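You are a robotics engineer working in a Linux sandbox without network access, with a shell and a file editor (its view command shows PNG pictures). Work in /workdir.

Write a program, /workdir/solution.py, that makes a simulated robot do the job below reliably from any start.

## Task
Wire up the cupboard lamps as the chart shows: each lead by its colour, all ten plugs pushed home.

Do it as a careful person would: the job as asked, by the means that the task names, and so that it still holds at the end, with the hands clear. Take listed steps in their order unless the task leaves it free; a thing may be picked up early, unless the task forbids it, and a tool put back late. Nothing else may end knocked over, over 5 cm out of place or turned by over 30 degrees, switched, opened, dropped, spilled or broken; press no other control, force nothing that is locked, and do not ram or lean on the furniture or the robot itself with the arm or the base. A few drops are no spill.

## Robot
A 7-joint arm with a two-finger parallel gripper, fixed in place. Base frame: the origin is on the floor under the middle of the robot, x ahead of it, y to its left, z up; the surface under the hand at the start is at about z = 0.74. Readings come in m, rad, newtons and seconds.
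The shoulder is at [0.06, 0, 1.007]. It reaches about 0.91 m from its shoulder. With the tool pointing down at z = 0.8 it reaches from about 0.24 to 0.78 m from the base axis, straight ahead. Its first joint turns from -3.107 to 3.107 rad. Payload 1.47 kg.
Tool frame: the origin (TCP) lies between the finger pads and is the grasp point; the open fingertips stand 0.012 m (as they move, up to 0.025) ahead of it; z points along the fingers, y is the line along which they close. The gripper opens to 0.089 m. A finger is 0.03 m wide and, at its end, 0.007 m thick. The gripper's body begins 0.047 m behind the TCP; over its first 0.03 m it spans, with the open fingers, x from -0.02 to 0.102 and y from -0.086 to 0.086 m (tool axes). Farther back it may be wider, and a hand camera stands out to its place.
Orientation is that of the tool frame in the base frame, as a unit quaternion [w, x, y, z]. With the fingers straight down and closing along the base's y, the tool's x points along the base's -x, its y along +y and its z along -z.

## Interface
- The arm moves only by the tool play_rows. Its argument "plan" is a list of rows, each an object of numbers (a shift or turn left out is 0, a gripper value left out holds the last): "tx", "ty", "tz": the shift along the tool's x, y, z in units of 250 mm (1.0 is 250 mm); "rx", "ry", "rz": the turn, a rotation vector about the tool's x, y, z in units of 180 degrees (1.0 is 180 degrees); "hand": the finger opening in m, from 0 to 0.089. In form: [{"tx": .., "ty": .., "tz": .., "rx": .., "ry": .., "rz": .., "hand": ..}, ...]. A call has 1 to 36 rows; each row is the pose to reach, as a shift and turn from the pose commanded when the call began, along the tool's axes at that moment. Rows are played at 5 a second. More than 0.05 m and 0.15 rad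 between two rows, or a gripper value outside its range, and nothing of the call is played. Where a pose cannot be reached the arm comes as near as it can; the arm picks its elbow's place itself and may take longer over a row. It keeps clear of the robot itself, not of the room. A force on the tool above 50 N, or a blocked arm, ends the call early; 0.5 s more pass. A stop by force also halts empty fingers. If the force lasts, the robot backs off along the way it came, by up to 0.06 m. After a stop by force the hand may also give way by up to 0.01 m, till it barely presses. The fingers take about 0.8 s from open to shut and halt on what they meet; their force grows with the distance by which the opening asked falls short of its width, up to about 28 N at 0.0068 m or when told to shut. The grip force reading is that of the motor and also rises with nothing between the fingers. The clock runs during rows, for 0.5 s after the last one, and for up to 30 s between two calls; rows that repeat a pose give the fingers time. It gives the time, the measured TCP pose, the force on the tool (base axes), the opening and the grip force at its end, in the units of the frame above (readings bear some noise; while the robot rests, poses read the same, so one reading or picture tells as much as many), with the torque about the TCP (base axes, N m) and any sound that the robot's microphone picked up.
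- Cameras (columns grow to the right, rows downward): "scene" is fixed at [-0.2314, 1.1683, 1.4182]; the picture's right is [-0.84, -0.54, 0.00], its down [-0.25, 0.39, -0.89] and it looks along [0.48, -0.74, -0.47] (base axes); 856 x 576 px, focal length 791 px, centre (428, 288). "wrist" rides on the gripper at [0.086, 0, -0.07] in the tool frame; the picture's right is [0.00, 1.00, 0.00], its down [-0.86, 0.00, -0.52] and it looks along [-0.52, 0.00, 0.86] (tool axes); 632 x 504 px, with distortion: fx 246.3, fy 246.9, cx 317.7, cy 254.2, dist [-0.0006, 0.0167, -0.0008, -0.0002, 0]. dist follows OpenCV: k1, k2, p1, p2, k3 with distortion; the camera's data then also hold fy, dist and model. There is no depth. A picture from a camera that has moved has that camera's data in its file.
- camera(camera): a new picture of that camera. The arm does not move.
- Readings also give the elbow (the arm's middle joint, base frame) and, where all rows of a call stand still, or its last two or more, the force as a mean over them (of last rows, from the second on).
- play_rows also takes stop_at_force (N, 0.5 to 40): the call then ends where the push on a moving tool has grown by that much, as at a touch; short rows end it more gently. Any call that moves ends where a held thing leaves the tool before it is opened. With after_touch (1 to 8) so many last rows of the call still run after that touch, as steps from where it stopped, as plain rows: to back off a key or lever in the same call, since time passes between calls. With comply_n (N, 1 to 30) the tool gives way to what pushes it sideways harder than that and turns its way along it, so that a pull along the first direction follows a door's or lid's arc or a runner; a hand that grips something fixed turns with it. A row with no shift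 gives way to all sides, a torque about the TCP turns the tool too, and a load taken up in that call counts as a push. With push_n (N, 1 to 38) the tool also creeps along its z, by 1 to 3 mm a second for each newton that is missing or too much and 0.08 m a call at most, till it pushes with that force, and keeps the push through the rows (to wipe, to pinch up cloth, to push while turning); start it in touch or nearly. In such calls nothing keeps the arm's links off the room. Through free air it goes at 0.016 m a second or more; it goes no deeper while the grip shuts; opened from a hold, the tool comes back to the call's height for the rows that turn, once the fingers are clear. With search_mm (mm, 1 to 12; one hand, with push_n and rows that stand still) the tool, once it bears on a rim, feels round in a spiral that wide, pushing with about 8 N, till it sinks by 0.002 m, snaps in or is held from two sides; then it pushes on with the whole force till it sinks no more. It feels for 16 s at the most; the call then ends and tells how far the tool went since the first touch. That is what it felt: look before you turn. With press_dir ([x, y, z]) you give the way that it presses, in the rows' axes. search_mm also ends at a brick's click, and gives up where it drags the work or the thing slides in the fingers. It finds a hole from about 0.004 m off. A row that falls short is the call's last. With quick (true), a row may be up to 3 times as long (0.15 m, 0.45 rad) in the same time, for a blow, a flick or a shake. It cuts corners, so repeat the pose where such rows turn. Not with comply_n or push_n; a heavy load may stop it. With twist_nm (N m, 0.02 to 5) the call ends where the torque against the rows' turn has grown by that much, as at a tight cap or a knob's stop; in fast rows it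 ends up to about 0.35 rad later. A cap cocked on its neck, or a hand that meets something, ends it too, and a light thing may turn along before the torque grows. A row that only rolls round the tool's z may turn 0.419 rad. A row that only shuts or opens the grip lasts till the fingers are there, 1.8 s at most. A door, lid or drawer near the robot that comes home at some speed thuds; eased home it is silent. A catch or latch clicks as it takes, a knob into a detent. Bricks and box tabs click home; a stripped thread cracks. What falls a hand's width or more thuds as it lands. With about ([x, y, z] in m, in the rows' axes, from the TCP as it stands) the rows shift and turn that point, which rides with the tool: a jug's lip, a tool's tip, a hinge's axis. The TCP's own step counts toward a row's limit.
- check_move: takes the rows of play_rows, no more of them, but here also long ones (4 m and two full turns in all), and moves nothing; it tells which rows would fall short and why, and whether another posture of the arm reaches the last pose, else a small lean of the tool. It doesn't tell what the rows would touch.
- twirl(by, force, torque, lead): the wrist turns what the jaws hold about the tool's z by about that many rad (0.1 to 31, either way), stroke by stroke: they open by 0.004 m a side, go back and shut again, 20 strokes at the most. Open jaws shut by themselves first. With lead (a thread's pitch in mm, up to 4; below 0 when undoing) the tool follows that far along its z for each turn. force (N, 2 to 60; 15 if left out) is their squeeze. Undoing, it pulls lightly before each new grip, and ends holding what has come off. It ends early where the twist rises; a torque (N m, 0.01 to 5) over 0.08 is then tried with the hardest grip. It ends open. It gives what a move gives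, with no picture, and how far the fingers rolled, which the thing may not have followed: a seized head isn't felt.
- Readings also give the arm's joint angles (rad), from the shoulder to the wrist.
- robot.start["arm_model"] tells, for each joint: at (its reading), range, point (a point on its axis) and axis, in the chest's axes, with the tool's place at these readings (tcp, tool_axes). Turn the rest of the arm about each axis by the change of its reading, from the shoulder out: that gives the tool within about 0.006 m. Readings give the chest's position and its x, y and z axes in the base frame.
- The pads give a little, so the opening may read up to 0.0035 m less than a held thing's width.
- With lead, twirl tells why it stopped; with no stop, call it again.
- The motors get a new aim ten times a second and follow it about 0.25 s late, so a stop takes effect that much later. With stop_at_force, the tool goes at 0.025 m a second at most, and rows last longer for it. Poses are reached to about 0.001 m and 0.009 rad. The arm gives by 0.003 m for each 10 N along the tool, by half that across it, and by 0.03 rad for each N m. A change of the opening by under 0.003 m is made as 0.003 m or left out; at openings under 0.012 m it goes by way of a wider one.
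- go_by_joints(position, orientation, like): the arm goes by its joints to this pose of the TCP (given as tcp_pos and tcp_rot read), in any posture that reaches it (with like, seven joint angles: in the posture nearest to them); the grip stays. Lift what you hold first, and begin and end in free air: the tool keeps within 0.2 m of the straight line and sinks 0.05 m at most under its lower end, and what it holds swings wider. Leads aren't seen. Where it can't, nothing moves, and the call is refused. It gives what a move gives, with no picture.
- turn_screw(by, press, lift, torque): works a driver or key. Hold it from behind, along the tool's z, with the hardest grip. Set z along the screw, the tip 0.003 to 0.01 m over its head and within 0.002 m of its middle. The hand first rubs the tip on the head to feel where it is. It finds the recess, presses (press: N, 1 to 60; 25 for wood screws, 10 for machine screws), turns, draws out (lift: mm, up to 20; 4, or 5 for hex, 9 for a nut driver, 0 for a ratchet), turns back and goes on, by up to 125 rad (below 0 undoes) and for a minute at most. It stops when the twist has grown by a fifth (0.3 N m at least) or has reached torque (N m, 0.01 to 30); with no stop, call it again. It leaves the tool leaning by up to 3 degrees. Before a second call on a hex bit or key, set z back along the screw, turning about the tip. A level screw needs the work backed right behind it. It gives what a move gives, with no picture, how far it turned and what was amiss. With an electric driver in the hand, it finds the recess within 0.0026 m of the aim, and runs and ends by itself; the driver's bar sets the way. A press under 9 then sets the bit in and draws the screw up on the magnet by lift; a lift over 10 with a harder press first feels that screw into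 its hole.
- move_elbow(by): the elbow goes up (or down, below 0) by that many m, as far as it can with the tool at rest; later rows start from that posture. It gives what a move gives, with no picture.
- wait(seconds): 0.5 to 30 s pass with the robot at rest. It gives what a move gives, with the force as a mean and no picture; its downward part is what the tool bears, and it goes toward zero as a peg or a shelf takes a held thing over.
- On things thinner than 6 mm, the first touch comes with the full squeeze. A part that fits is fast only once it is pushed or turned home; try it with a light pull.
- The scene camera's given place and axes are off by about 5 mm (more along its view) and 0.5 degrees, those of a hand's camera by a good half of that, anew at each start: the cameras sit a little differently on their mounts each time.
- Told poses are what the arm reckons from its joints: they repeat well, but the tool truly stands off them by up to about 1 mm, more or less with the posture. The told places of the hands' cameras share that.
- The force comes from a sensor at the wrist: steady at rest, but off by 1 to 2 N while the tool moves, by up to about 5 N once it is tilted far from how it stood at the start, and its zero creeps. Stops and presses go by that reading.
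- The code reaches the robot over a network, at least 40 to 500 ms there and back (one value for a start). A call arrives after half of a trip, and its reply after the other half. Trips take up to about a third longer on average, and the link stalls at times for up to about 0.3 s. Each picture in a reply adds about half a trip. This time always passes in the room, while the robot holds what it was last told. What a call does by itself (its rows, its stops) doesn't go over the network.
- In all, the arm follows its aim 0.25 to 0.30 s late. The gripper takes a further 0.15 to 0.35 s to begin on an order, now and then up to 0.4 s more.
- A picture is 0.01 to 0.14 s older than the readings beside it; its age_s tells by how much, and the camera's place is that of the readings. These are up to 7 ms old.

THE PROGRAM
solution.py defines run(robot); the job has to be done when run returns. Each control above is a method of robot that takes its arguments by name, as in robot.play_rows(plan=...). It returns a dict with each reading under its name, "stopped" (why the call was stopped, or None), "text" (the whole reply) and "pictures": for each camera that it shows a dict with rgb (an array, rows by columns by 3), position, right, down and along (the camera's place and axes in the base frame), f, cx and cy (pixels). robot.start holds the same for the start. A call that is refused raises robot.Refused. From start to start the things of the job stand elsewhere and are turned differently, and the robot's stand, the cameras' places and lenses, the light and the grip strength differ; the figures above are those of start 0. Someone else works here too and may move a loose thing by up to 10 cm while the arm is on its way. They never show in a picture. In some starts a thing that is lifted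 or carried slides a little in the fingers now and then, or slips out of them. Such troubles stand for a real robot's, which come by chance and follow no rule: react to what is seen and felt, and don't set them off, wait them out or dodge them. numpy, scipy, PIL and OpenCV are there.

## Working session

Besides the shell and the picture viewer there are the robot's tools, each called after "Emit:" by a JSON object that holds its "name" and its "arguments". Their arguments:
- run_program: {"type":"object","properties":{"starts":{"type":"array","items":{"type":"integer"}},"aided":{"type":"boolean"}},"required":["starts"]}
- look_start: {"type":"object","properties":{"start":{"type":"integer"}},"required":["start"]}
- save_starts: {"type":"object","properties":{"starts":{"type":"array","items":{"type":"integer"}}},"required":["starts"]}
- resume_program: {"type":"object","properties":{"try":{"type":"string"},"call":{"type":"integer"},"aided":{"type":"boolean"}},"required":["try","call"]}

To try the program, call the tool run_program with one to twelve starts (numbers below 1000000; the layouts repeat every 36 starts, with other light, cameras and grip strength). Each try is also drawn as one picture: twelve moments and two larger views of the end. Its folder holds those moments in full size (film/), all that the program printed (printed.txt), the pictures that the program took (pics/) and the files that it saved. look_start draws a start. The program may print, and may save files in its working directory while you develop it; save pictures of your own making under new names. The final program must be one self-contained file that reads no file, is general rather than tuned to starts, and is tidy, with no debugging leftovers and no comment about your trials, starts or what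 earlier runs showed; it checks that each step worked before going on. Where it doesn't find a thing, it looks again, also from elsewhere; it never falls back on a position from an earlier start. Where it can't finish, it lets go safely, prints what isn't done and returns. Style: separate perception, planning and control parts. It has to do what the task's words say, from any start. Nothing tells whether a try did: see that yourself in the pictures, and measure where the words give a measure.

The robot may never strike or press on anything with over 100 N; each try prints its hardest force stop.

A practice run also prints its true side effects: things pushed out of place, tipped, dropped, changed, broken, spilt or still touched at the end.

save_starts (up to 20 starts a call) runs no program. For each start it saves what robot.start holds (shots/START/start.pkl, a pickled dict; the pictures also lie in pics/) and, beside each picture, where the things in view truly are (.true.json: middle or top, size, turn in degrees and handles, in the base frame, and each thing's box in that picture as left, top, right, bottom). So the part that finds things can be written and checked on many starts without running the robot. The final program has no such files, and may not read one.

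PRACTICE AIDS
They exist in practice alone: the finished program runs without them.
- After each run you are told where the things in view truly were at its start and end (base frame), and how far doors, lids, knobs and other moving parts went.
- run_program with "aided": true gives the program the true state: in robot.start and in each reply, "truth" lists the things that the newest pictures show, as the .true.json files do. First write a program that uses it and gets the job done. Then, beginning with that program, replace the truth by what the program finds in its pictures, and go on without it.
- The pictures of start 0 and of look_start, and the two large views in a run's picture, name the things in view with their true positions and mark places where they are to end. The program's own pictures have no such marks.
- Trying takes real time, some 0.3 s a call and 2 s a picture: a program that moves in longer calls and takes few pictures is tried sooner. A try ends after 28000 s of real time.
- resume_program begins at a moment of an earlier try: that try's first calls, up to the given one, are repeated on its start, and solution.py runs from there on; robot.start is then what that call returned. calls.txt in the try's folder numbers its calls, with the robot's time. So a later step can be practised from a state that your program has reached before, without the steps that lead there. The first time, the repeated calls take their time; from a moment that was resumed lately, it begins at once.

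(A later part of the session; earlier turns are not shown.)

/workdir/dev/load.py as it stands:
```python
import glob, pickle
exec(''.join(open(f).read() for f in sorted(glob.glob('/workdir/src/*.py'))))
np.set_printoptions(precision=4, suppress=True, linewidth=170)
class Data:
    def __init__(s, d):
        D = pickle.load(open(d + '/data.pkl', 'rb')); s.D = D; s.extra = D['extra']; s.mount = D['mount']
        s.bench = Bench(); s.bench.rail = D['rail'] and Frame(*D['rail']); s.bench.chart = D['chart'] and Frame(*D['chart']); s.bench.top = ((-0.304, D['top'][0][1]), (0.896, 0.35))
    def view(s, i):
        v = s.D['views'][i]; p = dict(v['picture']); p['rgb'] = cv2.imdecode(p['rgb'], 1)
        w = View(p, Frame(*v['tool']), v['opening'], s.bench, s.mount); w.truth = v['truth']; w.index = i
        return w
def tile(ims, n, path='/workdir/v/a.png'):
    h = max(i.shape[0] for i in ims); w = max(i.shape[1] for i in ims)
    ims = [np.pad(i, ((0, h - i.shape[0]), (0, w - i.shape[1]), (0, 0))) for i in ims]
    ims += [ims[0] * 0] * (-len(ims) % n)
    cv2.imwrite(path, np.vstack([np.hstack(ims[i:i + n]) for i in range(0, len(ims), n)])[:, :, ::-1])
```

```bash
cd /workdir && cat src/50_work.py src/60_arm.py
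```

```text
# ======================================================================================
# Planning: grasps, the order of work and where loose ends are laid
# ======================================================================================

STANDOFF = 0.016  # how far from home a plug waits in front of its socket
CARRY = 0.04  # how far above the sockets it is carried
HOVER = 0.055  # how far the hand stands back from a grasp
BEND = 0.035  # radius with which a cord droops
FOREARM = 0.15  # how far the forearm bulges from the line through the elbow and the wrist
LEANS = [(0, 0), (0.18, 0), (0.32, 0), (0, 0.13), (0, -0.13), (0.2, 0.15), (0.2, -0.15), (0, 0.24), (0, -0.24),
         (-0.2, 0), (0.32, 0.24), (0.32, -0.24), (-0.2, 0.24), (-0.2, -0.24), (0.5, 0), (-0.4, 0)]  # pitch, roll


@dataclass
class Grasp:
    tool: Frame  # where the jaws close
    held: Frame  # the plug in the tool's frame
    cost: float  # of its lean

    def hover(self):
        return self.tool.offset((0, 0, -HOVER))


@dataclass
class Landing:
    socket: str  # for the lead's first plug
    frame: Frame  # where its second plug is laid
    cost: float


@dataclass
class Route:
    """How a held plug gets to its socket: tool poses on which its cord may catch, and those that follow."""
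    socket: str
    seat: Frame
    wary: list
    free: list


@dataclass
class Tug:
    poses: list  # in which a pinched cord is drawn ever farther
    way: float  # 1 if that drags the chart to its right, -1 to its left
    rest: Frame  # where the cord is laid down, if this tug is the last


@dataclass
class Rocking:
    """How a pinched cord is worked loose."""
    grasp: Grasp
    tugs: tuple


def fingertips():
    """The corners of the fingertips, open and shut on a plug."""
    return np.array([(x, side * (opening / 2 + out), fingertip_z(opening)) for x in (-0.015, 0.015)
                     for side in (-1, 1) for opening in (OPENING, 2 * PLUG_HALF) for out in (0, 0.007)])


def grasp_pose(frame, pitch, roll, floor):
    """The tool pose and the held plug's frame, with the fingers `floor` above the plug's underside.

    The fingers stay behind the plug's front, so that it can go all the way home.
    """
    yaw = heading(frame.R[:, 0])
    plug = Frame(frame.p, turn([0, 0, yaw]) @ turn([roll, 0, 0]))
    axes = tool_axes(yaw, roll, pitch)
    behind = 0.006 + 0.03 * max(0.0, -pitch)
    tool = Frame(plug.out([-behind, 0, 0]) - axes[:, 2] * fingertip_z(OPENING), axes)
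    lowest = tool.out(fingertips())[:, 2].min()
    tool = tool.shifted(plug.R[:, 2] * (frame.p[2] - PLUG_HALF + floor - lowest) / np.cos(roll))
    return tool, tool.inverse() @ plug


def clutter(frame, taken):
    """The area (cm²) that other things take where the fingers come down beside a plug."""
    along, across, _ = frame.into(taken).T
    return (between(along, -0.023, 0.011) & between(np.abs(across), 0.0095, 0.0195)).sum() * (100 * TableMap.STEP) ** 2


def before_seat(seat, held, back=STANDOFF, height=CARRY):
    """The tool pose with the held plug this far in front of and above its seat."""
    return seat.offset((-back, 0, 0)).shifted(UP * height) @ held.inverse()


def plan_insertion(kinematics, bench, socket, held):
    """The plug's frame when home, rolled as far as the arm's reach needs; None if it is out of reach."""
    for roll in (0, 0.12, -0.12, 0.24, -0.24, 0.36, -0.36, 0.5, -0.5):
        seat = bench.seat(socket).offset(rotvec=(roll, 0, 0))
        if all(kinematics.solve(pose) is not None for pose in (before_seat(seat, held, -0.004, 0.0), before_seat(seat, held))):
            return seat
    return None


def plan_grasp(kinematics, bench, frame, taken, others, sockets):
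    """The most upright grasp of a lying plug that has room and that reaches one of the sockets, or None.

    The fingers stop above any cord that lies beside the plug, unless their lean would leave them too little of it.
    """
    floor = 0.0045 if clutter(frame, taken) > 0.12 else 0.0
    boxes = [plug_box(other.frame) for other in others if np.linalg.norm(other.frame.p - frame.p) > 0.008]
    for pitch, roll in LEANS:
        tool, held = grasp_pose(frame, pitch, roll, max(floor - 0.006 * abs(pitch) - 0.012 * abs(roll), 0.001))
        grasp = Grasp(tool, held, 3 * abs(pitch) + 10 * abs(roll))
        way = [tool, tool.offset((0, 0, -0.025)), grasp.hover()]
        if (clearance(way, bench.boxes()) > 0.002 and clearance(way, boxes) > 0.0005
                and all(kinematics.solve(pose) is not None for pose in way[::2])
                and any(plan_insertion(kinematics, bench, socket, held) for socket in sockets)):
            return grasp
    return None


def plan_regrip(kinematics, bench, socket, gap):
    """The grasp of a plug that stands out of its socket by the gap, and that plug's frame when home; or None."""
    for pitch in (0.0, 0.18, 0.32):
        _, held = grasp_pose(bench.seat(socket), pitch, 0.0, 0.001)
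        seat = plan_insertion(kinematics, bench, socket, held)
        if seat is not None:
            return Grasp(seat.offset((-gap, 0, 0)) @ held.inverse(), held, pitch), seat
    return None


def loop_distance(bench, colour, sockets, point):
    """How far a point lies from the curve in which a lead will hang between its sockets."""
    a, b = sorted(SOCKETS[socket] for socket in sockets)
    cord, span = LEAD_LENGTH[colour] + 2 * PLUG_TAIL, b - a
    sag = 0.5 * np.sqrt(max(cord ** 2 - span ** 2, 0.0))
    angles = np.linspace(0, np.pi, 40)
    curve = np.c_[a + span * (1 - np.cos(angles)) / 2, -0.038 - 0.7 * sag * np.sin(angles)]
    return np.linalg.norm(bench.rail.into(point)[:2] - curve, axis=1).min()


def room_around(frame, taken):
    """How far the nearest other thing is from a plug lying here."""
    return plug_box(frame).distance(np.c_[taken[:, :2], np.full(len(taken), frame.p[2])]).min(initial=1.0)


def plan_landings(kinematics, bench, colour, sockets, taken, others):
    """The best places for a lead's second plug to wait in, while its first is in a socket."""
    options = []
    for (first, second), angle in product((sockets, sockets[::-1]), np.radians(np.arange(3, 62, 3))):
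        side = np.sign(SOCKETS[second] - SOCKETS[first])

        def lying(root, slack, straightening):
            way, axis = (np.array([side * np.cos(a), -np.sin(a), 0]) for a in (angle, angle - straightening))
            place = np.array([SOCKETS[first], -root, PLUG_HALF]) + way * (LEAD_LENGTH[colour] - slack)
            return bench.rail.offset(place, (0, 0, heading(axis)))

        laid, settled = lying(0.05, 0.04, 0.0), lying(0.072, 0.066, 0.2)  # the cord's bend at the socket shifts it
        rooms = np.array([room_around(settled, taken), -bench.rail.into(laid.p)[1] - 0.05,
                          bench.table_margin(settled.p) - 0.02])
        if rooms[1:].min() > 0.01:
            crowd = sum(np.exp(-plug_box(settled).distance(other.frame.p) / 0.025) for other in others)
            options.append((np.exp(-rooms / 0.022).sum() + 3 * crowd, first, second, laid, settled))
    landings = []
    for cost, first, second, laid, settled in sorted(options, key=lambda option: option[0]):
        if sum(landing.socket == first for landing in landings) < 4:
            grasp = plan_grasp(kinematics, bench, settled, taken[:0], [], [second])
            if grasp is not None and grasp.cost < 1.5:
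                landings.append(Landing(first, laid, cost + 0.3 * grasp.cost))
    return sorted(landings, key=lambda landing: landing.cost)


def hanging(colour, spot, yaw, pitch):
    """The frame of a held plug when the tip of the lead's other plug hangs at the spot."""
    back = -PLUG_TAIL * np.cos(pitch) + BEND * (1 - np.sin(pitch))
    drop = LEAD_LENGTH[colour] - PLUG_TAIL * np.sin(pitch) + BEND * (np.cos(pitch) + pitch - np.pi / 2)
    level = Frame(spot, turn([0, 0, yaw]))
    return level.offset((back, 0, drop), (0, -pitch, 0))


def passable(kinematics, bench, *way):
    """Whether the hand can go through these poses, clear of what stands on the bench."""
    poses = [pose for a, b in zip(way, way[1:]) for pose in kinematics.blend(a, b, np.linspace(1, 0.2, 5))]
    return all(kinematics.solve(pose) is not None for pose in poses) and clearance(poses, bench.boxes()) > 0.008


def forearm_has_room(kinematics, bench, *way):
    """Whether the elbow and the wrist, which swing wide on a long way, keep the forearm off the walls."""
    places = kinematics.follow([pose for a, b in zip(way, way[1:]) for pose in kinematics.blend(a, b, np.linspace(0, 1, 15))])
    return min(wall.distance(places).min() for wall in bench.walls()) > FOREARM


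def plan_rocking(kinematics, bench, pinch):
    """How to walk a pinched cord along the chart's foot and out at its corner; or None.

    A steady pull only drags the chart. So the cord is taken close by, and tugged by turns up and beyond the corner
    and low and away from it.
    """
    chart, half, side, along = bench.chart, CHART_WIDTH / 2, np.sign(pinch.along), abs(pinch.along)
    tips = Frame(np.array([0, 0, fingertip_z(OPENING)]), FINGERS_DOWN)

    def leaning(frame, lean):
        """The tool pose with the fingertips at this frame, leaning away from the robot."""
        return Frame(frame.p, turn(-lean * turn(UP * kinematics.bearing(frame.p))[:, 1]) @ frame.R) @ tips.inverse()

    def stroke(origin, lines):
        """Tool poses along the first of these lines of places that the hand can follow, coming from the origin."""
        for line, lean in product(lines, (0.0, 0.15, 0.3, 0.45, 0.6)):
            poses = [leaning(chart.offset((side * x, y, z), UP * np.pi * (side < 0)), lean) for x, y, z in line]
            if passable(kinematics, bench, origin, poses[0], poses[-1], origin):
                return poses
        return None

    ranges = [np.arange(0.0, most, 0.011) for most in (0.24, 0.2, 0.16, 0.12)]
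    for aside, lean, spot in product((0.0, 0.006), (0.0, 0.12, 0.24), pinch.cord):
        grasp = Grasp(leaning(spot.shifted(UP * 0.009 * lean - chart.R[:, 1] * aside), lean), tips, lean)
        if kinematics.solve(grasp.tool) is None or clearance([grasp.tool], bench.boxes()) < 0.0:
            continue
        length = np.linalg.norm(spot.p - chart.out([pinch.along, 0, 0]))
        high = stroke(grasp.hover(), [[(along + 0.6 * length + step, -0.005, 0.8 * length - 0.01) for step in steps]
                                      for steps in ranges])
        low = high and stroke(high[0], [[(along - length - step, -0.033, 0.02) for step in steps] for steps in ranges[1:]])
        beyond = low and stroke(high[-1], [[(half + 0.05, y, 0.012)] for y in (-0.03, -0.015, 0.0)])
        before = beyond and stroke(low[-1], [[(along - 0.9 * length, y, 0.012)] for y in (-0.055, -0.045, -0.033)])
        if before:
            return Rocking(grasp, (Tug(high, side, beyond[0]), Tug(low, -side, before[0])))
    return None


def plan_lay(kinematics, bench, colour, start, held, tail, landings):
    """The route that lifts a lead clear, moves it over a landing and lays it out towards its socket; or None.

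    `tail` is where its other plug lies, if that is known.
    """
    free = partial(passable, kinematics, bench)
    behind_rail = tail is None or max(bench.rail.into(start.p)[1], bench.rail.into(tail)[1]) > 0
    if tail is None:
        tail = (start @ held).out([-LEAD_LENGTH[colour] / 2, 0, 0])
    along, depth, _ = bench.rail.into((2 * start.p + tail) / 3)
    if bench.rail.into(start.p)[1] > 0:
        origin = bench.rail.out([along, RAIL_DEPTH[1] + 0.04, 0.1])
    else:
        origin = bench.rail.out([along, np.clip(depth, bench.top[0][1] + 0.09, -0.08), 0.1 if behind_rail else 0.04])
    inward = unit((kinematics.shoulder - start.p) * [1, 1, 0])
    rises = [start.shifted(UP * up + inward * near) for near, up in product((0.0, 0.03), (0.05, 0.12))]
    rises += [Frame(rises[-1].p, tool_axes(kinematics.bearing(start.p), 0, 0.7))]
    rises = [rise for rise in rises if free(start, rise)]
    for landing in landings:
        seat = plan_insertion(kinematics, bench, landing.socket, held)
        spot = landing.frame.out([PLUG_TIP, 0, 0])
        stages = [origin, np.r_[spot[:2], origin[2]], spot]
        yaws = (heading(-landing.frame.R[:, 0]), heading(bench.rail.R[:, 1]), kinematics.bearing(spot), None)
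        for pitch, yaw in product((0, 0.5, 0.9, 1.3), yaws if seat else ()):
            hangs = [hanging(colour, stage, kinematics.bearing(stage) if yaw is None else yaw, pitch) @ held.inverse()
                     for stage in stages]
            if kinematics.solve(hangs[0]) is not None and free(*hangs, before_seat(seat, held)):
                rise = next((rise for rise in rises if free(rise, hangs[0])), None)
                if rise is not None and forearm_has_room(kinematics, bench, start, rise, *hangs, before_seat(seat, held)):
                    return Route(landing.socket, seat, [rise, hangs[0]], [*hangs[1:], before_seat(seat, held)])
    return None


def plan_carry(kinematics, bench, socket, start, held):
    """The route of a lead's second plug to its socket, or None."""
    seat = plan_insertion(kinematics, bench, socket, held)
    if seat is None:
        return None
    goal = before_seat(seat, held)
    return Route(socket, seat, [raised(start, goal.p[2]), goal], [])


def plan_parking(kinematics, bench, socket, held, taken):
    """The tool pose at which a held plug lies on the table near a socket, with as much room as may be."""
    options = []
    for shift, depth in product(np.arange(-0.06, 0.061, 0.015), np.arange(0.055, 0.13, 0.015)):
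        frame = bench.rail.offset((SOCKETS[socket] + shift, -depth, PLUG_HALF), (0, 0, np.pi / 2))
        tool = frame @ held.inverse()
        awkward = clearance([tool], bench.boxes()) < 0.004 or kinematics.solve(tool) is None
        cost = np.exp(-room_around(frame, taken) / 0.015) + 3 * np.hypot(shift, depth - 0.07) + 10 * awkward
        options.append((cost, tool))
    return min(options, key=lambda option: option[0])[1]


class Chooser:
    """Picks the plug to take next, from those in sight, and plans its route."""

    def __init__(self, kinematics, bench, wiring, front, plugs):
        self.kinematics, self.bench, self.wiring, self.front, self.plugs = kinematics, bench, wiring, front, plugs
        self.planned = {}  # colour: landings

    def free_sockets(self, colour):
        return [socket for socket in self.wiring[colour] if socket not in self.bench.plugged]

    def landings(self, colour):
        if colour not in self.planned:
            others, taken = [plug for plug in self.plugs if plug.colour != colour], self.front.taken(but=colour)
            self.planned[colour] = plan_landings(self.kinematics, self.bench, colour, self.wiring[colour], taken, others)
        return self.planned[colour]

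    def route(self, plug, start, held):
        """The route of this plug, lifted to the tool pose `start`; or None."""
        sockets = self.free_sockets(plug.colour)
        if len(sockets) == 1:
            return plan_carry(self.kinematics, self.bench, sockets[0], start, held)
        tail = next((other.frame.p for other in self.plugs if other.colour == plug.colour and other is not plug), None)
        return plan_lay(self.kinematics, self.bench, plug.colour, start, held, tail, self.landings(plug.colour))

    def covers(self, colour, plug):
        """Whether a plug of another lead lies under the curve in which this lead hangs when it is done."""
        return plug.colour != colour and loop_distance(self.bench, colour, self.wiring[colour], plug.frame.p) < 0.025

    def choose(self, candidates, taken, misses):
        """Begun leads come first, then short ones that have room to be laid and that will cover no plug that is needed.

        Of a lead's two plugs, the one that lies more open and that allows the more upright grasp is taken.
        """
        grasps = [(plug, plan_grasp(self.kinematics, self.bench, plug.frame, taken, self.plugs, self.free_sockets(plug.colour)))
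                  for plug in candidates]
        grasps = [(plug, grasp) for plug, grasp in grasps if grasp is not None]
        done = [colour for colour in COLOURS if not self.free_sockets(colour)]

        def easiest(colour, after):
            """The cost of the best grasp of a lead once another is done."""
            return min((grasp.cost for plug, grasp in grasps if plug.colour == colour and not self.covers(after, plug)), default=6)

        ranked = []
        for plug, grasp in grasps:
            colour = plug.colour
            cost = (grasp.cost - easiest(colour, colour) + 2 * min(clutter(plug.frame, taken), 1.5) + 3 * misses(plug)
                    + 10 * max(0.72 - plug.match, 0.0) + 8 * any(self.covers(lead, plug) for lead in done))
            if len(self.free_sockets(colour)) == 2:
                if not self.landings(colour):
                    continue
                cost += (20 * LEAD_LENGTH[colour] + 2 * self.landings(colour)[0].cost
                         + 2 * sum(self.covers(colour, other) for other in self.plugs)
                         + sum(easiest(lead, colour) - easiest(lead, lead) for lead in COLOURS))
            ranked.append((cost, plug, grasp))
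        for _, plug, grasp in sorted(ranked, key=lambda option: option[0]):
            if self.route(plug, grasp.hover(), grasp.held) is not None:
                return plug
        return None
# ======================================================================================
# Control: the arm
# ======================================================================================

class Setback(Exception):
    """A step did not work; the job goes on from a new look."""


class Snag(Setback):
    """The cord of the held plug has pulled tight."""


class Arm:
    """Moves the tool to poses in the base frame and keeps track of the commanded pose."""

    ROW_TIME, MOST_ROWS = 0.2, 36

    def __init__(self, robot):
        self.robot = robot
        self.kinematics = Kinematics(robot.start)
        self.snaps = self.knocks = 0  # how often a plug was heard to snap home, and a hard force stopped the arm
        self._take(robot.start)
        self.aim = self.pose

    def _take(self, reply):
        w, x, y, z = reply["tcp_rot"]
        self.reply = reply
        self.pose = Frame(np.array(reply["tcp_pos"], float), Rotation.from_quat([x, y, z, w]).as_matrix())
        self.force = np.array(reply["ft_force"], float)
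        self.width = float(reply["width"])
        self.joints = np.array(reply["joint angles"], float)
        self.snaps += any(line.startswith("heard") and "snap" in line for line in reply["text"].splitlines())
        self.knocks += "passed its limit" in (reply["stopped"] or "")

    def holding(self):
        """Whether the fingers are shut on something as wide as a plug."""
        return between(self.width, 0.0095, 0.016)

    def holding_cord(self):
        return between(self.width, 0.0005, 0.008)

    def _play(self, poses, hand=None, free=True, **options):
        """Play one row for each pose; tells whether all of them were played and reached."""
        start, rows = self.aim, []
        for pose in poses:
            values = np.r_[start.into(pose.p) / 0.25, turn_between(start.R, pose.R) / np.pi]
            rows.append(dict(zip(("tx", "ty", "tz", "rx", "ry", "rz"), values.tolist())))
            if hand is not None:
                rows[-1]["hand"] = float(hand)
        self._take(self.robot.play_rows(plan=rows, **options))
        text = self.reply["text"]
        complete = not self.reply["stopped"] and "out of reach" not in text
        if complete:
            self.aim = poses[-1]
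            if free:
                self._reconcile()
        elif "on the row's line" in text and len(poses) > 1:
            way = np.array([start.p] + [pose.p for pose in poses])
            dense = np.concatenate([np.linspace(a, b, 20) for a, b in zip(way, way[1:])])
            nearest = np.argmin(np.linalg.norm(dense - self.pose.p, axis=1))
            self.aim = Frame(dense[nearest], poses[nearest // 20].R)
        else:
            self.aim = self.pose
        return complete

    def _reconcile(self):
        """In free air the tool stands where it is commanded to, but for a small scatter."""
        shift, rotvec = self.aim.into(self.pose.p), turn_between(self.aim.R, self.pose.R)
        trust = 1.0 if np.linalg.norm(shift) > 0.002 or np.linalg.norm(rotvec) > 0.02 else 0.25
        self.aim = self.aim.offset(trust * shift, trust * rotvec)

    def move(self, *waypoints, speed=0.2, turn_rate=0.65, hand=None, gently=False, free=True, **options):
        """Go through the waypoints (m/s, rad/s); `gently` eases in and out. Tells whether it got there."""
        poses, last = [], self.aim
        for waypoint in waypoints:
            change = self.kinematics.coordinates(waypoint) - self.kinematics.coordinates(last)
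            seconds = max(np.linalg.norm(change[:3]) / speed, np.linalg.norm(change[3:]) / turn_rate)
            if seconds > 0.02 or waypoint is waypoints[-1]:
                count = int(np.ceil(seconds * (1.6 if gently else 1.0) / self.ROW_TIME + 1e-6))
                shares = np.arange(1, count + 1) / count
                poses += self.kinematics.blend(last, waypoint, 0.5 - 0.5 * np.cos(np.pi * shares) if gently else shares)
                last = waypoint
        poses.append(poses[-1])
        while poses:
            count = 1
            while (count < min(len(poses), self.MOST_ROWS)
                   and np.linalg.norm(turn_between(self.aim.R, poses[count].R)) < 2.8):
                count += 1
            if not self._play(poses[:count], hand, free and count == len(poses), **options):
                return False
            poses = poses[count:]
        return True

    def grip(self, opening):
        self._play([self.aim], opening, free=False)

    def nudge(self, aim):
        """One short row, in touch with something."""
        self._play([aim], free=False)

    def feel_for_hole(self, direction):
        """Press lightly this way and spiral till what is held sinks in."""
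        self._play([self.aim] * 3, free=False, push_n=8, search_mm=7, press_dir=(direction @ self.aim.R).tolist())
        self.aim = self.pose

    def swing_to(self, pose):
        """Go by the joints, ending with the elbow up. Tells whether that was possible."""
        joints = self.kinematics.solve(pose)
        if joints is None:
            return False
        x, y, z, w = Rotation.from_matrix(pose.R).as_quat().tolist()
        try:
            self._take(self.robot.go_by_joints(position=pose.p.tolist(), orientation=[w, x, y, z], like=joints.tolist()))
        except self.robot.Refused:
            return False
        self.aim = self.pose if self.reply["stopped"] else pose
        return not self.reply["stopped"]

    def elbow_strayed(self):
        return abs(self.joints[2]) > 0.4

    def picture(self, camera):
        return self.robot.camera(camera=camera)["pictures"][camera]
```

```bash
cd /workdir && cat src/70_survey.py src/80_hand.py
```

```text
# ======================================================================================
# Control: looking
# ======================================================================================

class Eyes:
    """Takes wrist pictures from chosen places, and surveys the bench."""

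    def __init__(self, arm):
        self.arm, self.bench = arm, Bench()
        self.mount = np.zeros(6)
        self.told_mounts = []

    def snap(self):
        """A view from where the hand is."""
        picture = self.arm.picture("wrist")
        told = View(picture, self.arm.pose, self.arm.width, self.bench, self.mount).told
        self.told_mounts.append(self.arm.pose.inverse() @ told)
        in_hand = Frame(np.mean([m.p for m in self.told_mounts], axis=0),
                        Rotation.from_matrix([m.R for m in self.told_mounts]).mean().as_matrix())
        return View(picture, told @ in_hand.inverse(), self.arm.width, self.bench, self.mount)

    def travel(self, pose):
        """Take the empty hand to a pose; tells whether it got there."""
        arm = self.arm
        joints = arm.kinematics.solve(pose)
        if joints is None:
            return False
        change = np.abs(joints - arm.joints)
        if arm.elbow_strayed() or change[0] > 0.3 or change[6] > 1.0:
            self._swing_near(pose)
        if np.linalg.norm(arm.aim.p - pose.p) < 0.001 and np.linalg.norm(turn_between(arm.aim.R, pose.R)) < 0.01:
            return True
        return arm.move(*plan_travel(arm.kinematics, self.bench, arm.aim, pose), hand=OPENING)

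    def _swing_near(self, pose):
        """Go by the joints to the pose or above it, if need be by way of a pose near the robot."""
        arm, kinematics = self.arm, self.arm.kinematics

        def drawn_in(pose):
            bearing = kinematics.bearing(pose.p)
            place = kinematics.shoulder + [0.36 * np.cos(bearing), 0.36 * np.sin(bearing), -0.03]
            return Frame(place, tool_axes(kinematics.coordinates(pose)[3]))

        def swing(*goals):
            return any(swing_is_free(kinematics, self.bench, arm.joints, goal) and arm.swing_to(goal) for goal in goals)

        above = [raised(pose, TABLE_Z + height) for height in (0.125, 0.18)]
        if arm.aim.p[2] < TABLE_Z + 0.12:
            arm.move(raised(arm.aim, TABLE_Z + 0.125))
        if not swing(*above):
            if not swing(drawn_in(pose), drawn_in(arm.aim)):
                arm.move(*plan_travel(kinematics, self.bench, arm.aim, drawn_in(arm.aim)))
            swing(*above, drawn_in(pose))

    def look(self, eye, target, yaws=None):
        """A view of the target from about the eye's place, or None."""
        if yaws is None:
            yaws = [self.arm.kinematics.coordinates(self.arm.aim)[3], self.facing()]
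        pose = plan_view(self.arm.kinematics, self.bench.boxes(), eye, target, yaws)
        return self.snap() if pose is not None and self.travel(pose) else None

    def look_along(self, stations, yaws=None):
        """Views for (eye, target) pairs in the rail frame, beginning at the nearer end."""
        pairs = [self.bench.rail.out(pair) for pair in stations]
        if np.linalg.norm(pairs[-1][0] - self.arm.aim.p) < np.linalg.norm(pairs[0][0] - self.arm.aim.p):
            pairs.reverse()
        return [view for view in (self.look(eye, target, yaws) for eye, target in pairs) if view is not None]

    def facing(self):
        """The yaw that points into the sockets."""
        return heading(self.bench.rail.R[:, 1])

    def survey(self):
        """Find the rail and its sockets, the table's edges and the chart."""
        views = []
        for ahead in (0.47, 0.56, 0.38):
            views += self._look_from_above(ahead)
            self.bench.rail = None
            self.bench.rail = find_rail([view.renewed(self.mount) for view in views])
            if self.bench.rail is not None and self._measure_sockets():
                break
        else:
            raise Setback("the rail and its sockets were not found")
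        views = [view.renewed(self.mount) for view in views]
        self.bench.top = find_table(views, self.bench)
        self.bench.place_chart(find_chart(views, self.bench))

    def locate_chart(self):
        for depth in (0.06, 0.0):
            views = self.look_along([((x, depth, 0.4), (x, 0.28, 0)) for x in (0.08, 0.32, 0.56)], [self.facing()])
            chart = find_chart(views, self.bench) if views else None
            if chart is not None:
                self.bench.place_chart(chart)
                return
        raise Setback("the chart was not found")

    def read_chart(self):
        """The wiring that the chart shows."""
        for attempt, eye in enumerate([(0, 0.2, 0.3), (0, 0.3, 0.25), (0.06, 0.16, 0.33), (-0.06, 0.24, 0.26)] * 2):
            if self.bench.chart is None or attempt in (2, 4):
                self.locate_chart()
            sheet = self.bench.chart_sheet()
            view = self.look(sheet.out(eye), sheet.out([0, 0.16, 0]), [self.facing()])
            wiring = view and read_chart(view, sheet)
            if wiring:
                return wiring
        raise Setback("the chart could not be read")

    def watch_chart(self):
        """The chart's print as the fixed camera sees it now."""
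        view = View(self.arm.picture("scene"), self.arm.pose, self.arm.width, self.bench, np.zeros(6))
        return chart_print(view, self.bench.chart_sheet())

    def _look_from_above(self, ahead):
        poses = [Frame(np.array([ahead, side, TABLE_Z + 0.33]), tool_axes(0, 0, CAMERA_TILT)) for side in (0.45, 0.17, -0.11)]
        poses = [pose for pose in poses if self.arm.kinematics.solve(pose) is not None]
        if self.arm.aim.p[1] < 0.17:
            poses.reverse()
        self.arm.move(raised(self.arm.aim, TABLE_Z + 0.33), hand=OPENING)
        return [self.snap() for pose in poses if self.travel(pose)]

    def _measure_sockets(self):
        """Look at the sockets with the hand turned three ways, which also shows how the camera sits."""
        views = []
        for depth, height in ((-0.10, 0.16), (-0.12, 0.19)):
            for yaw, shift in ((1.9, -0.03), (-1.9, 0.03)):
                stations = [((x + shift, depth, height), (x, 0, SOCKET_HEIGHT)) for x in (0.07, 0.28, 0.54)]
                views += self.look_along(stations, [self.facing() + yaw, self.facing() + 0.75 * yaw])
            self.bench.rail, self.mount, sound = fit_sockets(views, self.bench.rail, self.mount)
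            if sound:
                return True
        return False

    def inspect_socket(self, socket):
        """How far the plug in a socket stands out from home, seen from close by; None if it isn't there."""
        seat = self.bench.seat(socket)
        for eye in ((-0.015, 0, 0.16), (-0.03, 0.04, 0.17)):
            view = self.look(seat.out(eye), seat.p, [self.facing()])
            gap = view and socket_gap([view], self.bench, socket)
            if gap is not None:
                return gap
        return None

    def withdraw(self):
        """Leave the open hand well above the bench."""
        self.arm.move(raised(self.arm.aim, TABLE_Z + 0.2), speed=0.025, hand=OPENING, stop_at_force=10)

    def map_front(self, shift=0.0):
        """A map of the table between the rail and the robot."""
        stations = [((x + shift, -0.04, 0.29), (x + shift, -0.11, 0)) for x in (-0.06, 0.17, 0.4, 0.63)]
        (left, front), (right, _) = self.bench.top
        return self._map(self.look_along(stations, [self.facing()]), (left, right), (front, 0.1))

    def map_back(self, shift=0.0):
        """A map of the table behind the rail."""
        self.locate_chart()
        stations = [((x + shift, 0.15, 0.3), (x + shift, 0.25, 0)) for x in (-0.02, 0.2, 0.42, 0.64)]
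        (left, _), (right, back) = self.bench.top
        return self._map(self.look_along(stations, [self.facing()]), (left, right), (0.0, back))

    def _map(self, views, x_span, y_span):
        if not views:
            raise Setback("no viewpoint could be reached")
        return TableMap(views, self.bench.rail, x_span, y_span, PLUG_HALF)


# ======================================================================================
# Control: handling plugs
# ======================================================================================

class Mating:
    """Pushes a held plug into a socket or pulls it out, in small steps that keep it free of side loads.

    The arm bends sideways under a push, which would jam the barrel in its hole.
    """

    MOST_PUSH = 40.0  # N
    GIVE = np.array([0.0006, 0.00025, 0.00025])  # m for each newton, along and across the socket
    STRIDE = np.array([0.0015, 0.001, 0.001])
    ENGAGED = 0.0025  # a barrel that is this deep has passed the socket's mouth

    def __init__(self, arm, seat, held):
        self.arm, self.seat, self.held = arm, seat, held
        self.rest, self.snaps = arm.force, arm.snaps

    def depth(self):
        """How far the barrel's tip is beyond the socket's face."""
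        return self.seat.into(self.arm.pose.out(self.held.p))[0] + PLUG_TIP - PLUG_FRONT

    def load(self):
        """The force on the plug, in the socket's axes."""
        return (self.arm.force - self.rest) @ self.seat.R

    def steer(self, push):
        """One step towards pushing with this force, straight and square."""
        arm = self.arm
        shift = np.clip(self.GIVE * (self.load() + [push, 0, 0]), -self.STRIDE, self.STRIDE)
        tilt = turn_between(arm.pose.R, self.seat.R @ self.held.R.T)
        tip = self.held.out([PLUG_TIP, 0, 0])
        arm.nudge(arm.aim.offset(tip, 0.6 * tilt).offset(-tip).shifted(self.seat.R @ shift))
        if not arm.holding():
            raise Setback("the plug slipped out of the fingers at its socket")

    def enter(self):
        """Press lightly, so that the socket's mouth leads the barrel in; tells whether it did."""
        stalls = 0
        for _ in range(14):
            before = self.depth()
            self.steer(7.0)
            stalls = stalls + 1 if self.depth() < before + 0.0002 else 0
            if self.depth() > self.ENGAGED or stalls == 4:
                break
        return self.depth() > self.ENGAGED

    def push_home(self):
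        """Push ever harder till the plug snaps in, then on to its stop; tells whether it snapped."""
        for _ in range(32):
            if self.arm.snaps > self.snaps:
                firm = min(max(6.0 - self.load()[0], 18.0), self.MOST_PUSH + 2)
                for _ in range(4):
                    self.steer(firm)
                return True
            push, depth = -self.load()[0], self.depth()
            if push > self.MOST_PUSH or depth > 0.0135 or (push > 18 and depth < self.ENGAGED):
                break
            self.steer(self.MOST_PUSH + 3)
        return False

    def pull(self, most):
        """Pull with up to this force; tells whether the plug came out."""
        self.relax()
        for _ in range(36):
            self.steer(-most - 2)
            if self.depth() < -0.001:
                return True
            if self.load()[0] > most:
                break
        return False

    def relax(self):
        """Take the load off the plug."""
        if np.linalg.norm(self.load()) > 2.5:
            self.arm.move(self.arm.pose, speed=0.02, free=False)
        for _ in range(4):
            if np.linalg.norm(self.load()) > 2.5:
                self.steer(0.0)
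        self.arm.aim = self.arm.pose


class Hand:
    """Takes, carries, inserts and lets go of one plug at a time."""

    SNAG = 12.0  # N; more than this on the way means that the cord is caught
    SWAY = 0.016  # how far a tug on a pinched cord takes the chart from its place
    MOST_STROKES = 20  # to and fro

    def __init__(self, eyes):
        self.eyes, self.arm, self.bench = eyes, eyes.arm, eyes.bench
        self.held = None  # the held plug's frame in the tool frame
        self.trail = []  # the tool poses that it has come through since it was gripped

    def approach(self, plug, others, sockets):
        """Look at a lying plug from close by and from just above; returns its grasp."""
        arm, eyes = self.arm, self.eyes
        yaw = heading(plug.frame.R[:, 0])
        view = eyes.look(plug.frame.p + UP * 0.17, plug.frame.p, [yaw, yaw + 0.3, yaw - 0.3])
        views, taken = [view] if view else [], np.zeros((0, 3))
        for hovering in (False, True):
            if views:
                plug = self._recognise(views, plug)
                taken = TableMap(views[:1], plug.frame, (-0.04, 0.03), (-0.03, 0.03), -0.004).taken()
            grasp = plan_grasp(arm.kinematics, self.bench, plug.frame, taken, others, sockets)
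            if grasp is None:
                raise Setback(f"there is no room to take the {plug.colour} plug")
            if hovering:
                return grasp
            if not eyes.travel(grasp.hover()):
                raise Setback(f"the {plug.colour} plug is out of reach")
            views.append(eyes.snap())

    @staticmethod
    def _recognise(views, plug):
        found = identify_plug(views, plug.colour, plug.frame, trust=0.3)
        latest = agreement(views[-1:], found.colour, found.frame)
        if found.colour != plug.colour or found.match < 0.55 or latest < 0.45:
            raise Setback(f"the {plug.colour} plug is not where it was")
        return found

    def grip(self, grasp):
        """Come down round a plug from its hovering pose and close the fingers."""
        arm = self.arm
        arm.move(grasp.hover(), grasp.tool.offset((0, 0, -0.025)), speed=0.08)
        arm.move(grasp.tool, speed=0.015, stop_at_force=5, free=False)
        if np.linalg.norm(arm.pose.p - grasp.tool.p) > 0.004:
            raise Setback("the fingers met something above the plug")
        along, _, down = arm.pose.into(grasp.tool.out(grasp.held.p))
        self.held, self.trail = Frame(np.array([along, 0.0, down]), grasp.held.R), [arm.aim]
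        arm.grip(0.0)
        if not arm.holding():
            raise Setback("the fingers did not close on the plug")

    def grip_in_socket(self, grasp, seat):
        """Grip a plug that is in its socket, without straining it; returns its mating."""
        mating = Mating(self.arm, seat, grasp.held)
        self.grip(grasp)
        mating.relax()
        return mating

    def carry(self, *poses, careful=False):
        """Move the held plug through tool poses; a careful move stops if the cord catches."""
        for pose in poses:
            options = {"stop_at_force": self.SNAG} if careful else {"gently": True}
            arrived = self.arm.move(pose, speed=0.1, turn_rate=0.5, **options)
            if not self.arm.holding():
                raise Setback("the plug slipped out of the fingers")
            if not arrived:
                raise Snag("the lead could not be moved on")
            self.trail.append(pose)

    def lift(self):
        self.carry(self.arm.aim.offset((0, 0, -HOVER)), careful=True)

    def grip_cord(self, grasp):
        """Come down astride a cord till a finger is on the table, and close the fingers."""
        arm = self.arm
        if not self.eyes.travel(grasp.hover()):
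            raise Setback("the pinched cord is out of reach")
        arm.move(grasp.tool.offset((0, 0, -0.02)), speed=0.08)
        arm.move(grasp.tool, speed=0.015, stop_at_force=3, free=False)
        if np.linalg.norm(arm.pose.p - grasp.tool.p) > 0.005:
            raise Setback("the fingers met something above the cord")
        arm.move(grasp.tool, hand=0.0, free=False)
        arm.grip(0.0)
        self.held = grasp.held
        arm.move(grasp.tool.offset((0, 0, -0.015)), speed=0.025)
        if not arm.holding_cord():
            raise Setback("the fingers did not close on the cord")

    def draw_cord(self, pose):
        if not self.arm.move(pose, speed=0.025, stop_at_force=self.SNAG):
            raise Setback("the pinched cord could not be moved")

    def rock(self, rocking):
        """Tug a pinched cord both ways till the chart stays behind; tells whether it came along at all."""
        self.eyes.travel(self.arm.kinematics.tool)
        at_rest = self.eyes.watch_chart()
        self.grip_cord(rocking.grasp)
        shift = drift = self.bench.chart_at_first.into(self.bench.chart.p)[0]
        slack_steps = Counter()
        for tug in rocking.tugs * self.MOST_STROKES:
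            goal = max(self.SWAY, tug.way * shift + self.SWAY / 2)
            for step in range(slack_steps[tug.way], len(tug.poses)):
                self.draw_cord(tug.poses[step])
                seen = chart_shift(at_rest, self.eyes.watch_chart())
                if seen is None or abs(drift + seen) > 3 * self.SWAY:
                    raise Setback("the chart is hidden or is being dragged away")
                shift = drift + seen
                if tug.way * shift > goal:
                    slack_steps[tug.way] = max(step - 2, 0)
                    break
            else:
                break
        self.draw_cord(tug.rest)
        self.let_go()
        return bool(slack_steps)

    def insert(self, seat):
        """Bring the plug into its socket; tells whether it is "home", "stuck" on the way in, or still "out"."""
        mouth = before_seat(seat, self.held, 0.0125, 0.0)
        self.carry(before_seat(seat, self.held, height=0.0), careful=True)
        self.arm.move(mouth, speed=0.01, stop_at_force=6)
        mating = Mating(self.arm, seat, self.held)
        for searching in (False, True):
            if searching:
                self.arm.move(mouth, speed=0.01, stop_at_force=6)
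                self.arm.feel_for_hole(seat.R[:, 0])
            if (searching or mating.enter()) and mating.push_home():
                mating.relax()
                return "home"
            if not mating.pull(6.0):
                mating.relax()
                return "stuck"
        self.back_off(seat)
        return "out"

    def back_off(self, seat):
        self.arm.move(before_seat(seat, self.held, STANDOFF + 0.006, 0.0), speed=0.025, stop_at_force=self.SNAG)

    def let_go(self):
        """Open the fingers and draw them back."""
        self.arm.grip(OPENING)
        self.arm.move(self.arm.aim.offset((0, 0, -HOVER)), speed=0.08)
        self.held, self.trail = None, []

    def put_down(self, tool):
        """Lower the held plug to this tool pose, or till it bears on something, and let go."""
        self.arm.move(raised(tool, self.arm.aim.p[2]), speed=0.1, stop_at_force=self.SNAG)
        self.arm.move(tool.shifted(UP * 0.0005), speed=0.025, stop_at_force=4, free=False)
        self.let_go()

    def free_itself(self):
        """After a setback: take a held plug back the way it came, and leave the hand open and clear."""
        if self.held is not None and self.arm.holding():
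            for pose in self.trail[:0:-1]:
                if not self.arm.move(pose, speed=0.1, turn_rate=0.5, stop_at_force=self.SNAG):
                    break
            self.put_down(self.trail[0])
        elif self.held is not None or self.arm.aim.p[2] < TABLE_Z + 0.07:
            self.let_go()
```

```bash
cd /workdir && cat src/90_job.py
```

```text
# ======================================================================================
# Control: the job
# ======================================================================================

class Job:
    """Looks over the bench, does the next thing that is needed, and so on till all is wired."""

    MOST_STEPS, MOST_KNOCKS = 32, 3
    PATIENCE = 4  # setbacks with one lead before the others get their turn
    PROUD = 0.003  # a plug that stands out farther than this is surely not home

    def __init__(self, robot):
        self.arm = Arm(robot)
        self.eyes = Eyes(self.arm)
        self.hand = Hand(self.eyes)
        self.bench, self.kinematics = self.eyes.bench, self.arm.kinematics
        self.wiring = {}
        self.home = set()  # the sockets whose plugs have been pushed home
        self.front = None  # the latest map of the table in front of the rail
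        self.at_work = []  # the leads that the present step is about
        self.setbacks = Counter()  # for each lead
        self.in_a_row = 0  # setbacks since the last step that worked
        self.misses = []  # the plugs, as they lay, that could not be taken to a socket
        self.unpinched = set()  # the leads that pass under the chart's foot but do not drag it

    def run(self):
        try:
            self.eyes.survey()
            self.wiring = self.eyes.read_chart()
            self.work()
        except Setback as setback:
            print(f"Stopping: {setback}.")
        self.eyes.withdraw()
        undone = [socket for socket in SOCKETS if socket not in self.home]
        print(f"Not done: no plug is home in {', '.join(undone)}." if undone else "All ten plugs are home.")

    def work(self):
        for _ in range(self.MOST_STEPS):
            try:
                if not self.step():
                    return
                self.in_a_row = 0
            except Setback as setback:
                print(f"Setback with {', '.join(self.at_work)}: {setback}.")
                self.setbacks.update(self.at_work)
                self.in_a_row += 1
                if isinstance(setback, Snag):  # the pull may have eased the lead's other plug
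                    self.home.difference_update(self.wiring[self.at_work[0]])
                self.hand.free_itself()
            if self.arm.knocks >= self.MOST_KNOCKS:
                raise Setback("the arm keeps meeting something that it does not see")

    def leads_to_do(self):
        """The leads that are not done yet; one that keeps giving trouble waits for the others."""
        rounds = {colour: self.setbacks[colour] // self.PATIENCE
                  for colour in COLOURS if not self.home.issuperset(self.wiring[colour])}
        return [colour for colour in rounds if rounds[colour] == min(rounds.values())]

    def step(self):
        """Look, and do the next thing; tells whether there was anything to do."""
        shift = (0.0, 0.06, -0.06)[self.in_a_row % 3]
        self.at_work = self.leads_to_do()
        self.front = self.eyes.map_front(shift)
        gaps = self.check_sockets()
        self.at_work = self.leads_to_do()
        if not self.at_work:
            return False
        plugged = self.bench.plugged
        begun = sorted((socket for socket in plugged if plugged[socket] in self.at_work), key=self.home.__contains__)
        if begun and begun[0] not in self.home:
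            self.at_work = [plugged[begun[0]]]
            mend = self.unplug if self.in_a_row % 4 == 3 else self.press_home
            mend(begun[0], gaps[begun[0]])
            return True
        loose = Counter(COLOURS * 2) - Counter(plugged.values())
        plugs = find_plugs(self.front, loose)
        chooser, plug = self.choose(plugs, self.front, most_misses=2)
        if plug is None and len(begun) < len(self.at_work):
            back = self.eyes.map_back(shift)
            behind = find_plugs(back, loose - Counter(plug.colour for plug in plugs))
            plugs += behind
            if self.free_pinched_cord(back, plugs, {plug.colour for plug in behind}):
                return True
            chooser, plug = self.choose(plugs, back, most_misses=np.inf)
        if plug is not None:
            self.plug_in(chooser, plug)
        elif begun and self.in_a_row:
            self.at_work = [plugged[begun[0]]]
            self.unplug(begun[0], gaps[begun[0]])
        else:
            raise Setback("no plug that can be taken is in sight")
        return True

    def check_sockets(self):
        """See that the plugs are still in their sockets; returns how far each stands out."""
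        gaps = {socket: socket_gap(self.front.views, self.bench, socket) for socket in self.bench.plugged}
        for socket, gap in gaps.items():
            if gap is None or gap > self.PROUD or socket not in self.home:
                gap = gaps[socket] = self.eyes.inspect_socket(socket)
            if gap is None:
                del self.bench.plugged[socket]
            if gap is None or gap > self.PROUD:
                self.home.discard(socket)
        return gaps

    def times_missed(self, plug):
        return sum(miss.colour == plug.colour and np.linalg.norm(miss.frame.p - plug.frame.p) < 0.02 for miss in self.misses)

    def choose(self, plugs, table_map, most_misses):
        """The plug to take next (or None) with the chooser that picked it."""
        candidates = [plug for plug in plugs if plug.colour in self.at_work and self.times_missed(plug) <= most_misses]
        chooser = Chooser(self.kinematics, self.bench, self.wiring, self.front, plugs)
        return chooser, chooser.choose(candidates, table_map.taken(), self.times_missed)

    def free_pinched_cord(self, table_map, plugs, colours):
        """If the chart pinches a cord of one of these colours, work that cord loose; tells whether there was one."""
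        for colour in sorted(colours.intersection(self.at_work) - self.unpinched):
            pinch = find_pinch(table_map.views, self.bench.chart, colour, plugs)
            if pinch is not None:
                self.at_work = [colour]
                rocking = plan_rocking(self.kinematics, self.bench, pinch)
                if rocking is None:
                    raise Setback("the pinched cord is out of reach")
                if not self.hand.rock(rocking):
                    self.unpinched.add(colour)
                return True
        return False

    def plug_in(self, chooser, plug):
        """Take a loose plug to its socket and insert it; one that won't go in is put down, to be taken afresh."""
        hand = self.hand
        self.at_work = [plug.colour]
        self.misses.append(plug)
        hand.grip(hand.approach(plug, chooser.plugs, chooser.free_sockets(plug.colour)))
        hand.lift()
        route = chooser.route(plug, self.arm.aim, hand.held)
        if route is None:
            raise Setback("there is no way to the socket with this grip")
        hand.carry(*route.wary, careful=True)
        hand.carry(*route.free)
        self.misses.pop()
        self.bench.plugged[route.socket] = plug.colour
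        outcome = hand.insert(route.seat)
        if outcome == "out":
            self.park(route.socket)
            raise Setback(f"the plug did not find the hole of {route.socket}")
        hand.let_go()
        if outcome == "stuck":
            raise Setback(f"the plug did not go all the way into {route.socket}")
        self.home.add(route.socket)

    def park(self, socket):
        """Lay the held plug down near the socket that it has come out of."""
        taken = self.front.taken(but=self.bench.plugged.pop(socket))
        self.hand.put_down(plan_parking(self.kinematics, self.bench, socket, self.hand.held, taken))

    def regrip(self, socket, gap):
        """Grip the plug that is in a socket."""
        plan = plan_regrip(self.kinematics, self.bench, socket, gap)
        if plan is None or not self.eyes.travel(plan[0].hover()):
            raise Setback(f"the plug in {socket} is out of reach")
        return self.hand.grip_in_socket(*plan)

    def press_home(self, socket, gap):
        """Push home a plug that is part way in."""
        mating = self.regrip(socket, gap)
        snapped = mating.push_home()
        firm = -mating.load()[0] > 25
        mating.relax()
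        self.hand.let_go()
        if not snapped:
            gap = self.eyes.inspect_socket(socket)
            if not firm or gap is None or gap > 0.002:
                raise Setback(f"the plug in {socket} did not go home")
        self.home.add(socket)

    def unplug(self, socket, gap):
        """Take a plug out again, so that its lead can be laid afresh."""
        mating = self.regrip(socket, gap)
        self.home.discard(socket)
        self.misses = [miss for miss in self.misses if miss.colour != self.bench.plugged[socket]]
        came_out = mating.pull(Mating.MOST_PUSH)
        mating.relax()
        if not came_out:
            self.hand.let_go()
            raise Setback(f"the plug in {socket} did not come out")
        self.hand.back_off(mating.seat)
        self.park(socket)


def run(robot):
    Job(robot).run()
```

```bash
cd /workdir && cat dev/ca1.py && python3 dev/lg.py 038_start240 | head -120
```

```text
exec(open('/workdir/dev/load.py').read())
import re,sys,os
def back_sets(d):
    """indices of the 4 views before each back find_plugs"""
    last=None; out=[]; prev=None
    for l in open(d+'/log.txt'):
        m=re.match(r'  #\d+ view (\d+)',l)
        if m: last=int(m[1])
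        if l.startswith('> find_plugs'):
            if prev=='f': out.append(last)
            prev='f'
        elif l.startswith(('> step','! step')): prev=None
    return out
for d in sys.argv[1:]:
    if not os.path.exists(d+'/data.pkl'): continue
    D=Data(d); b=D.bench; s=int(d.split('start')[-1]); kin=Kinematics(pickle.load(open(f'/workdir/shots/{s%36}/start.pkl','rb')))
    for last in back_sets(d)[:2]:
        b.chart=find_chart([D.view(i) for i in range(last-6,last-3)],b)
        if b.chart is None: print(d,last,'no chart'); continue
        vs=[D.view(i) for i in range(last-3,last+1)]
        back=TableMap(vs,b.rail,(-0.3,0.9),(0,0.35),PLUG_HALF); pl=find_plugs(back,Counter(blue=2))
        p=find_pinch(vs,b.chart,'blue',pl); r=p and plan_rocking(kin,b,p)
        print(d[5:],last,[(1000*b.chart.into(x.frame.p)[:2]).round().tolist() for x in pl],p and (round(p.along,3),[(1000*b.chart.into(f.p)[:2]).round().tolist() for f in p.cord[:2]]),r and (len(r.tugs[0].poses),len(r.tugs[1].poses),r.grasp.cost,(1000*b.chart.into(r.grasp.tool.p)).round()))
038_start240: |44 gre 15N |92 gre 9N |134 bla 12N |181 bla 17N |230 red 10N |276 red 13N |321 yel 12N |368 yel 7N !418 the pinched cord is out of reach
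    !440 the pinched cord is out of reach
    !462 the pinched cord is out of reach
    !484 the pinched cord is out of reach
    !506 the pinched cord is out of reach
    |621 blu miss feel 19N |686 blu 8N t=1133.5 real=1453 cpu=58.2986 rss 498
```

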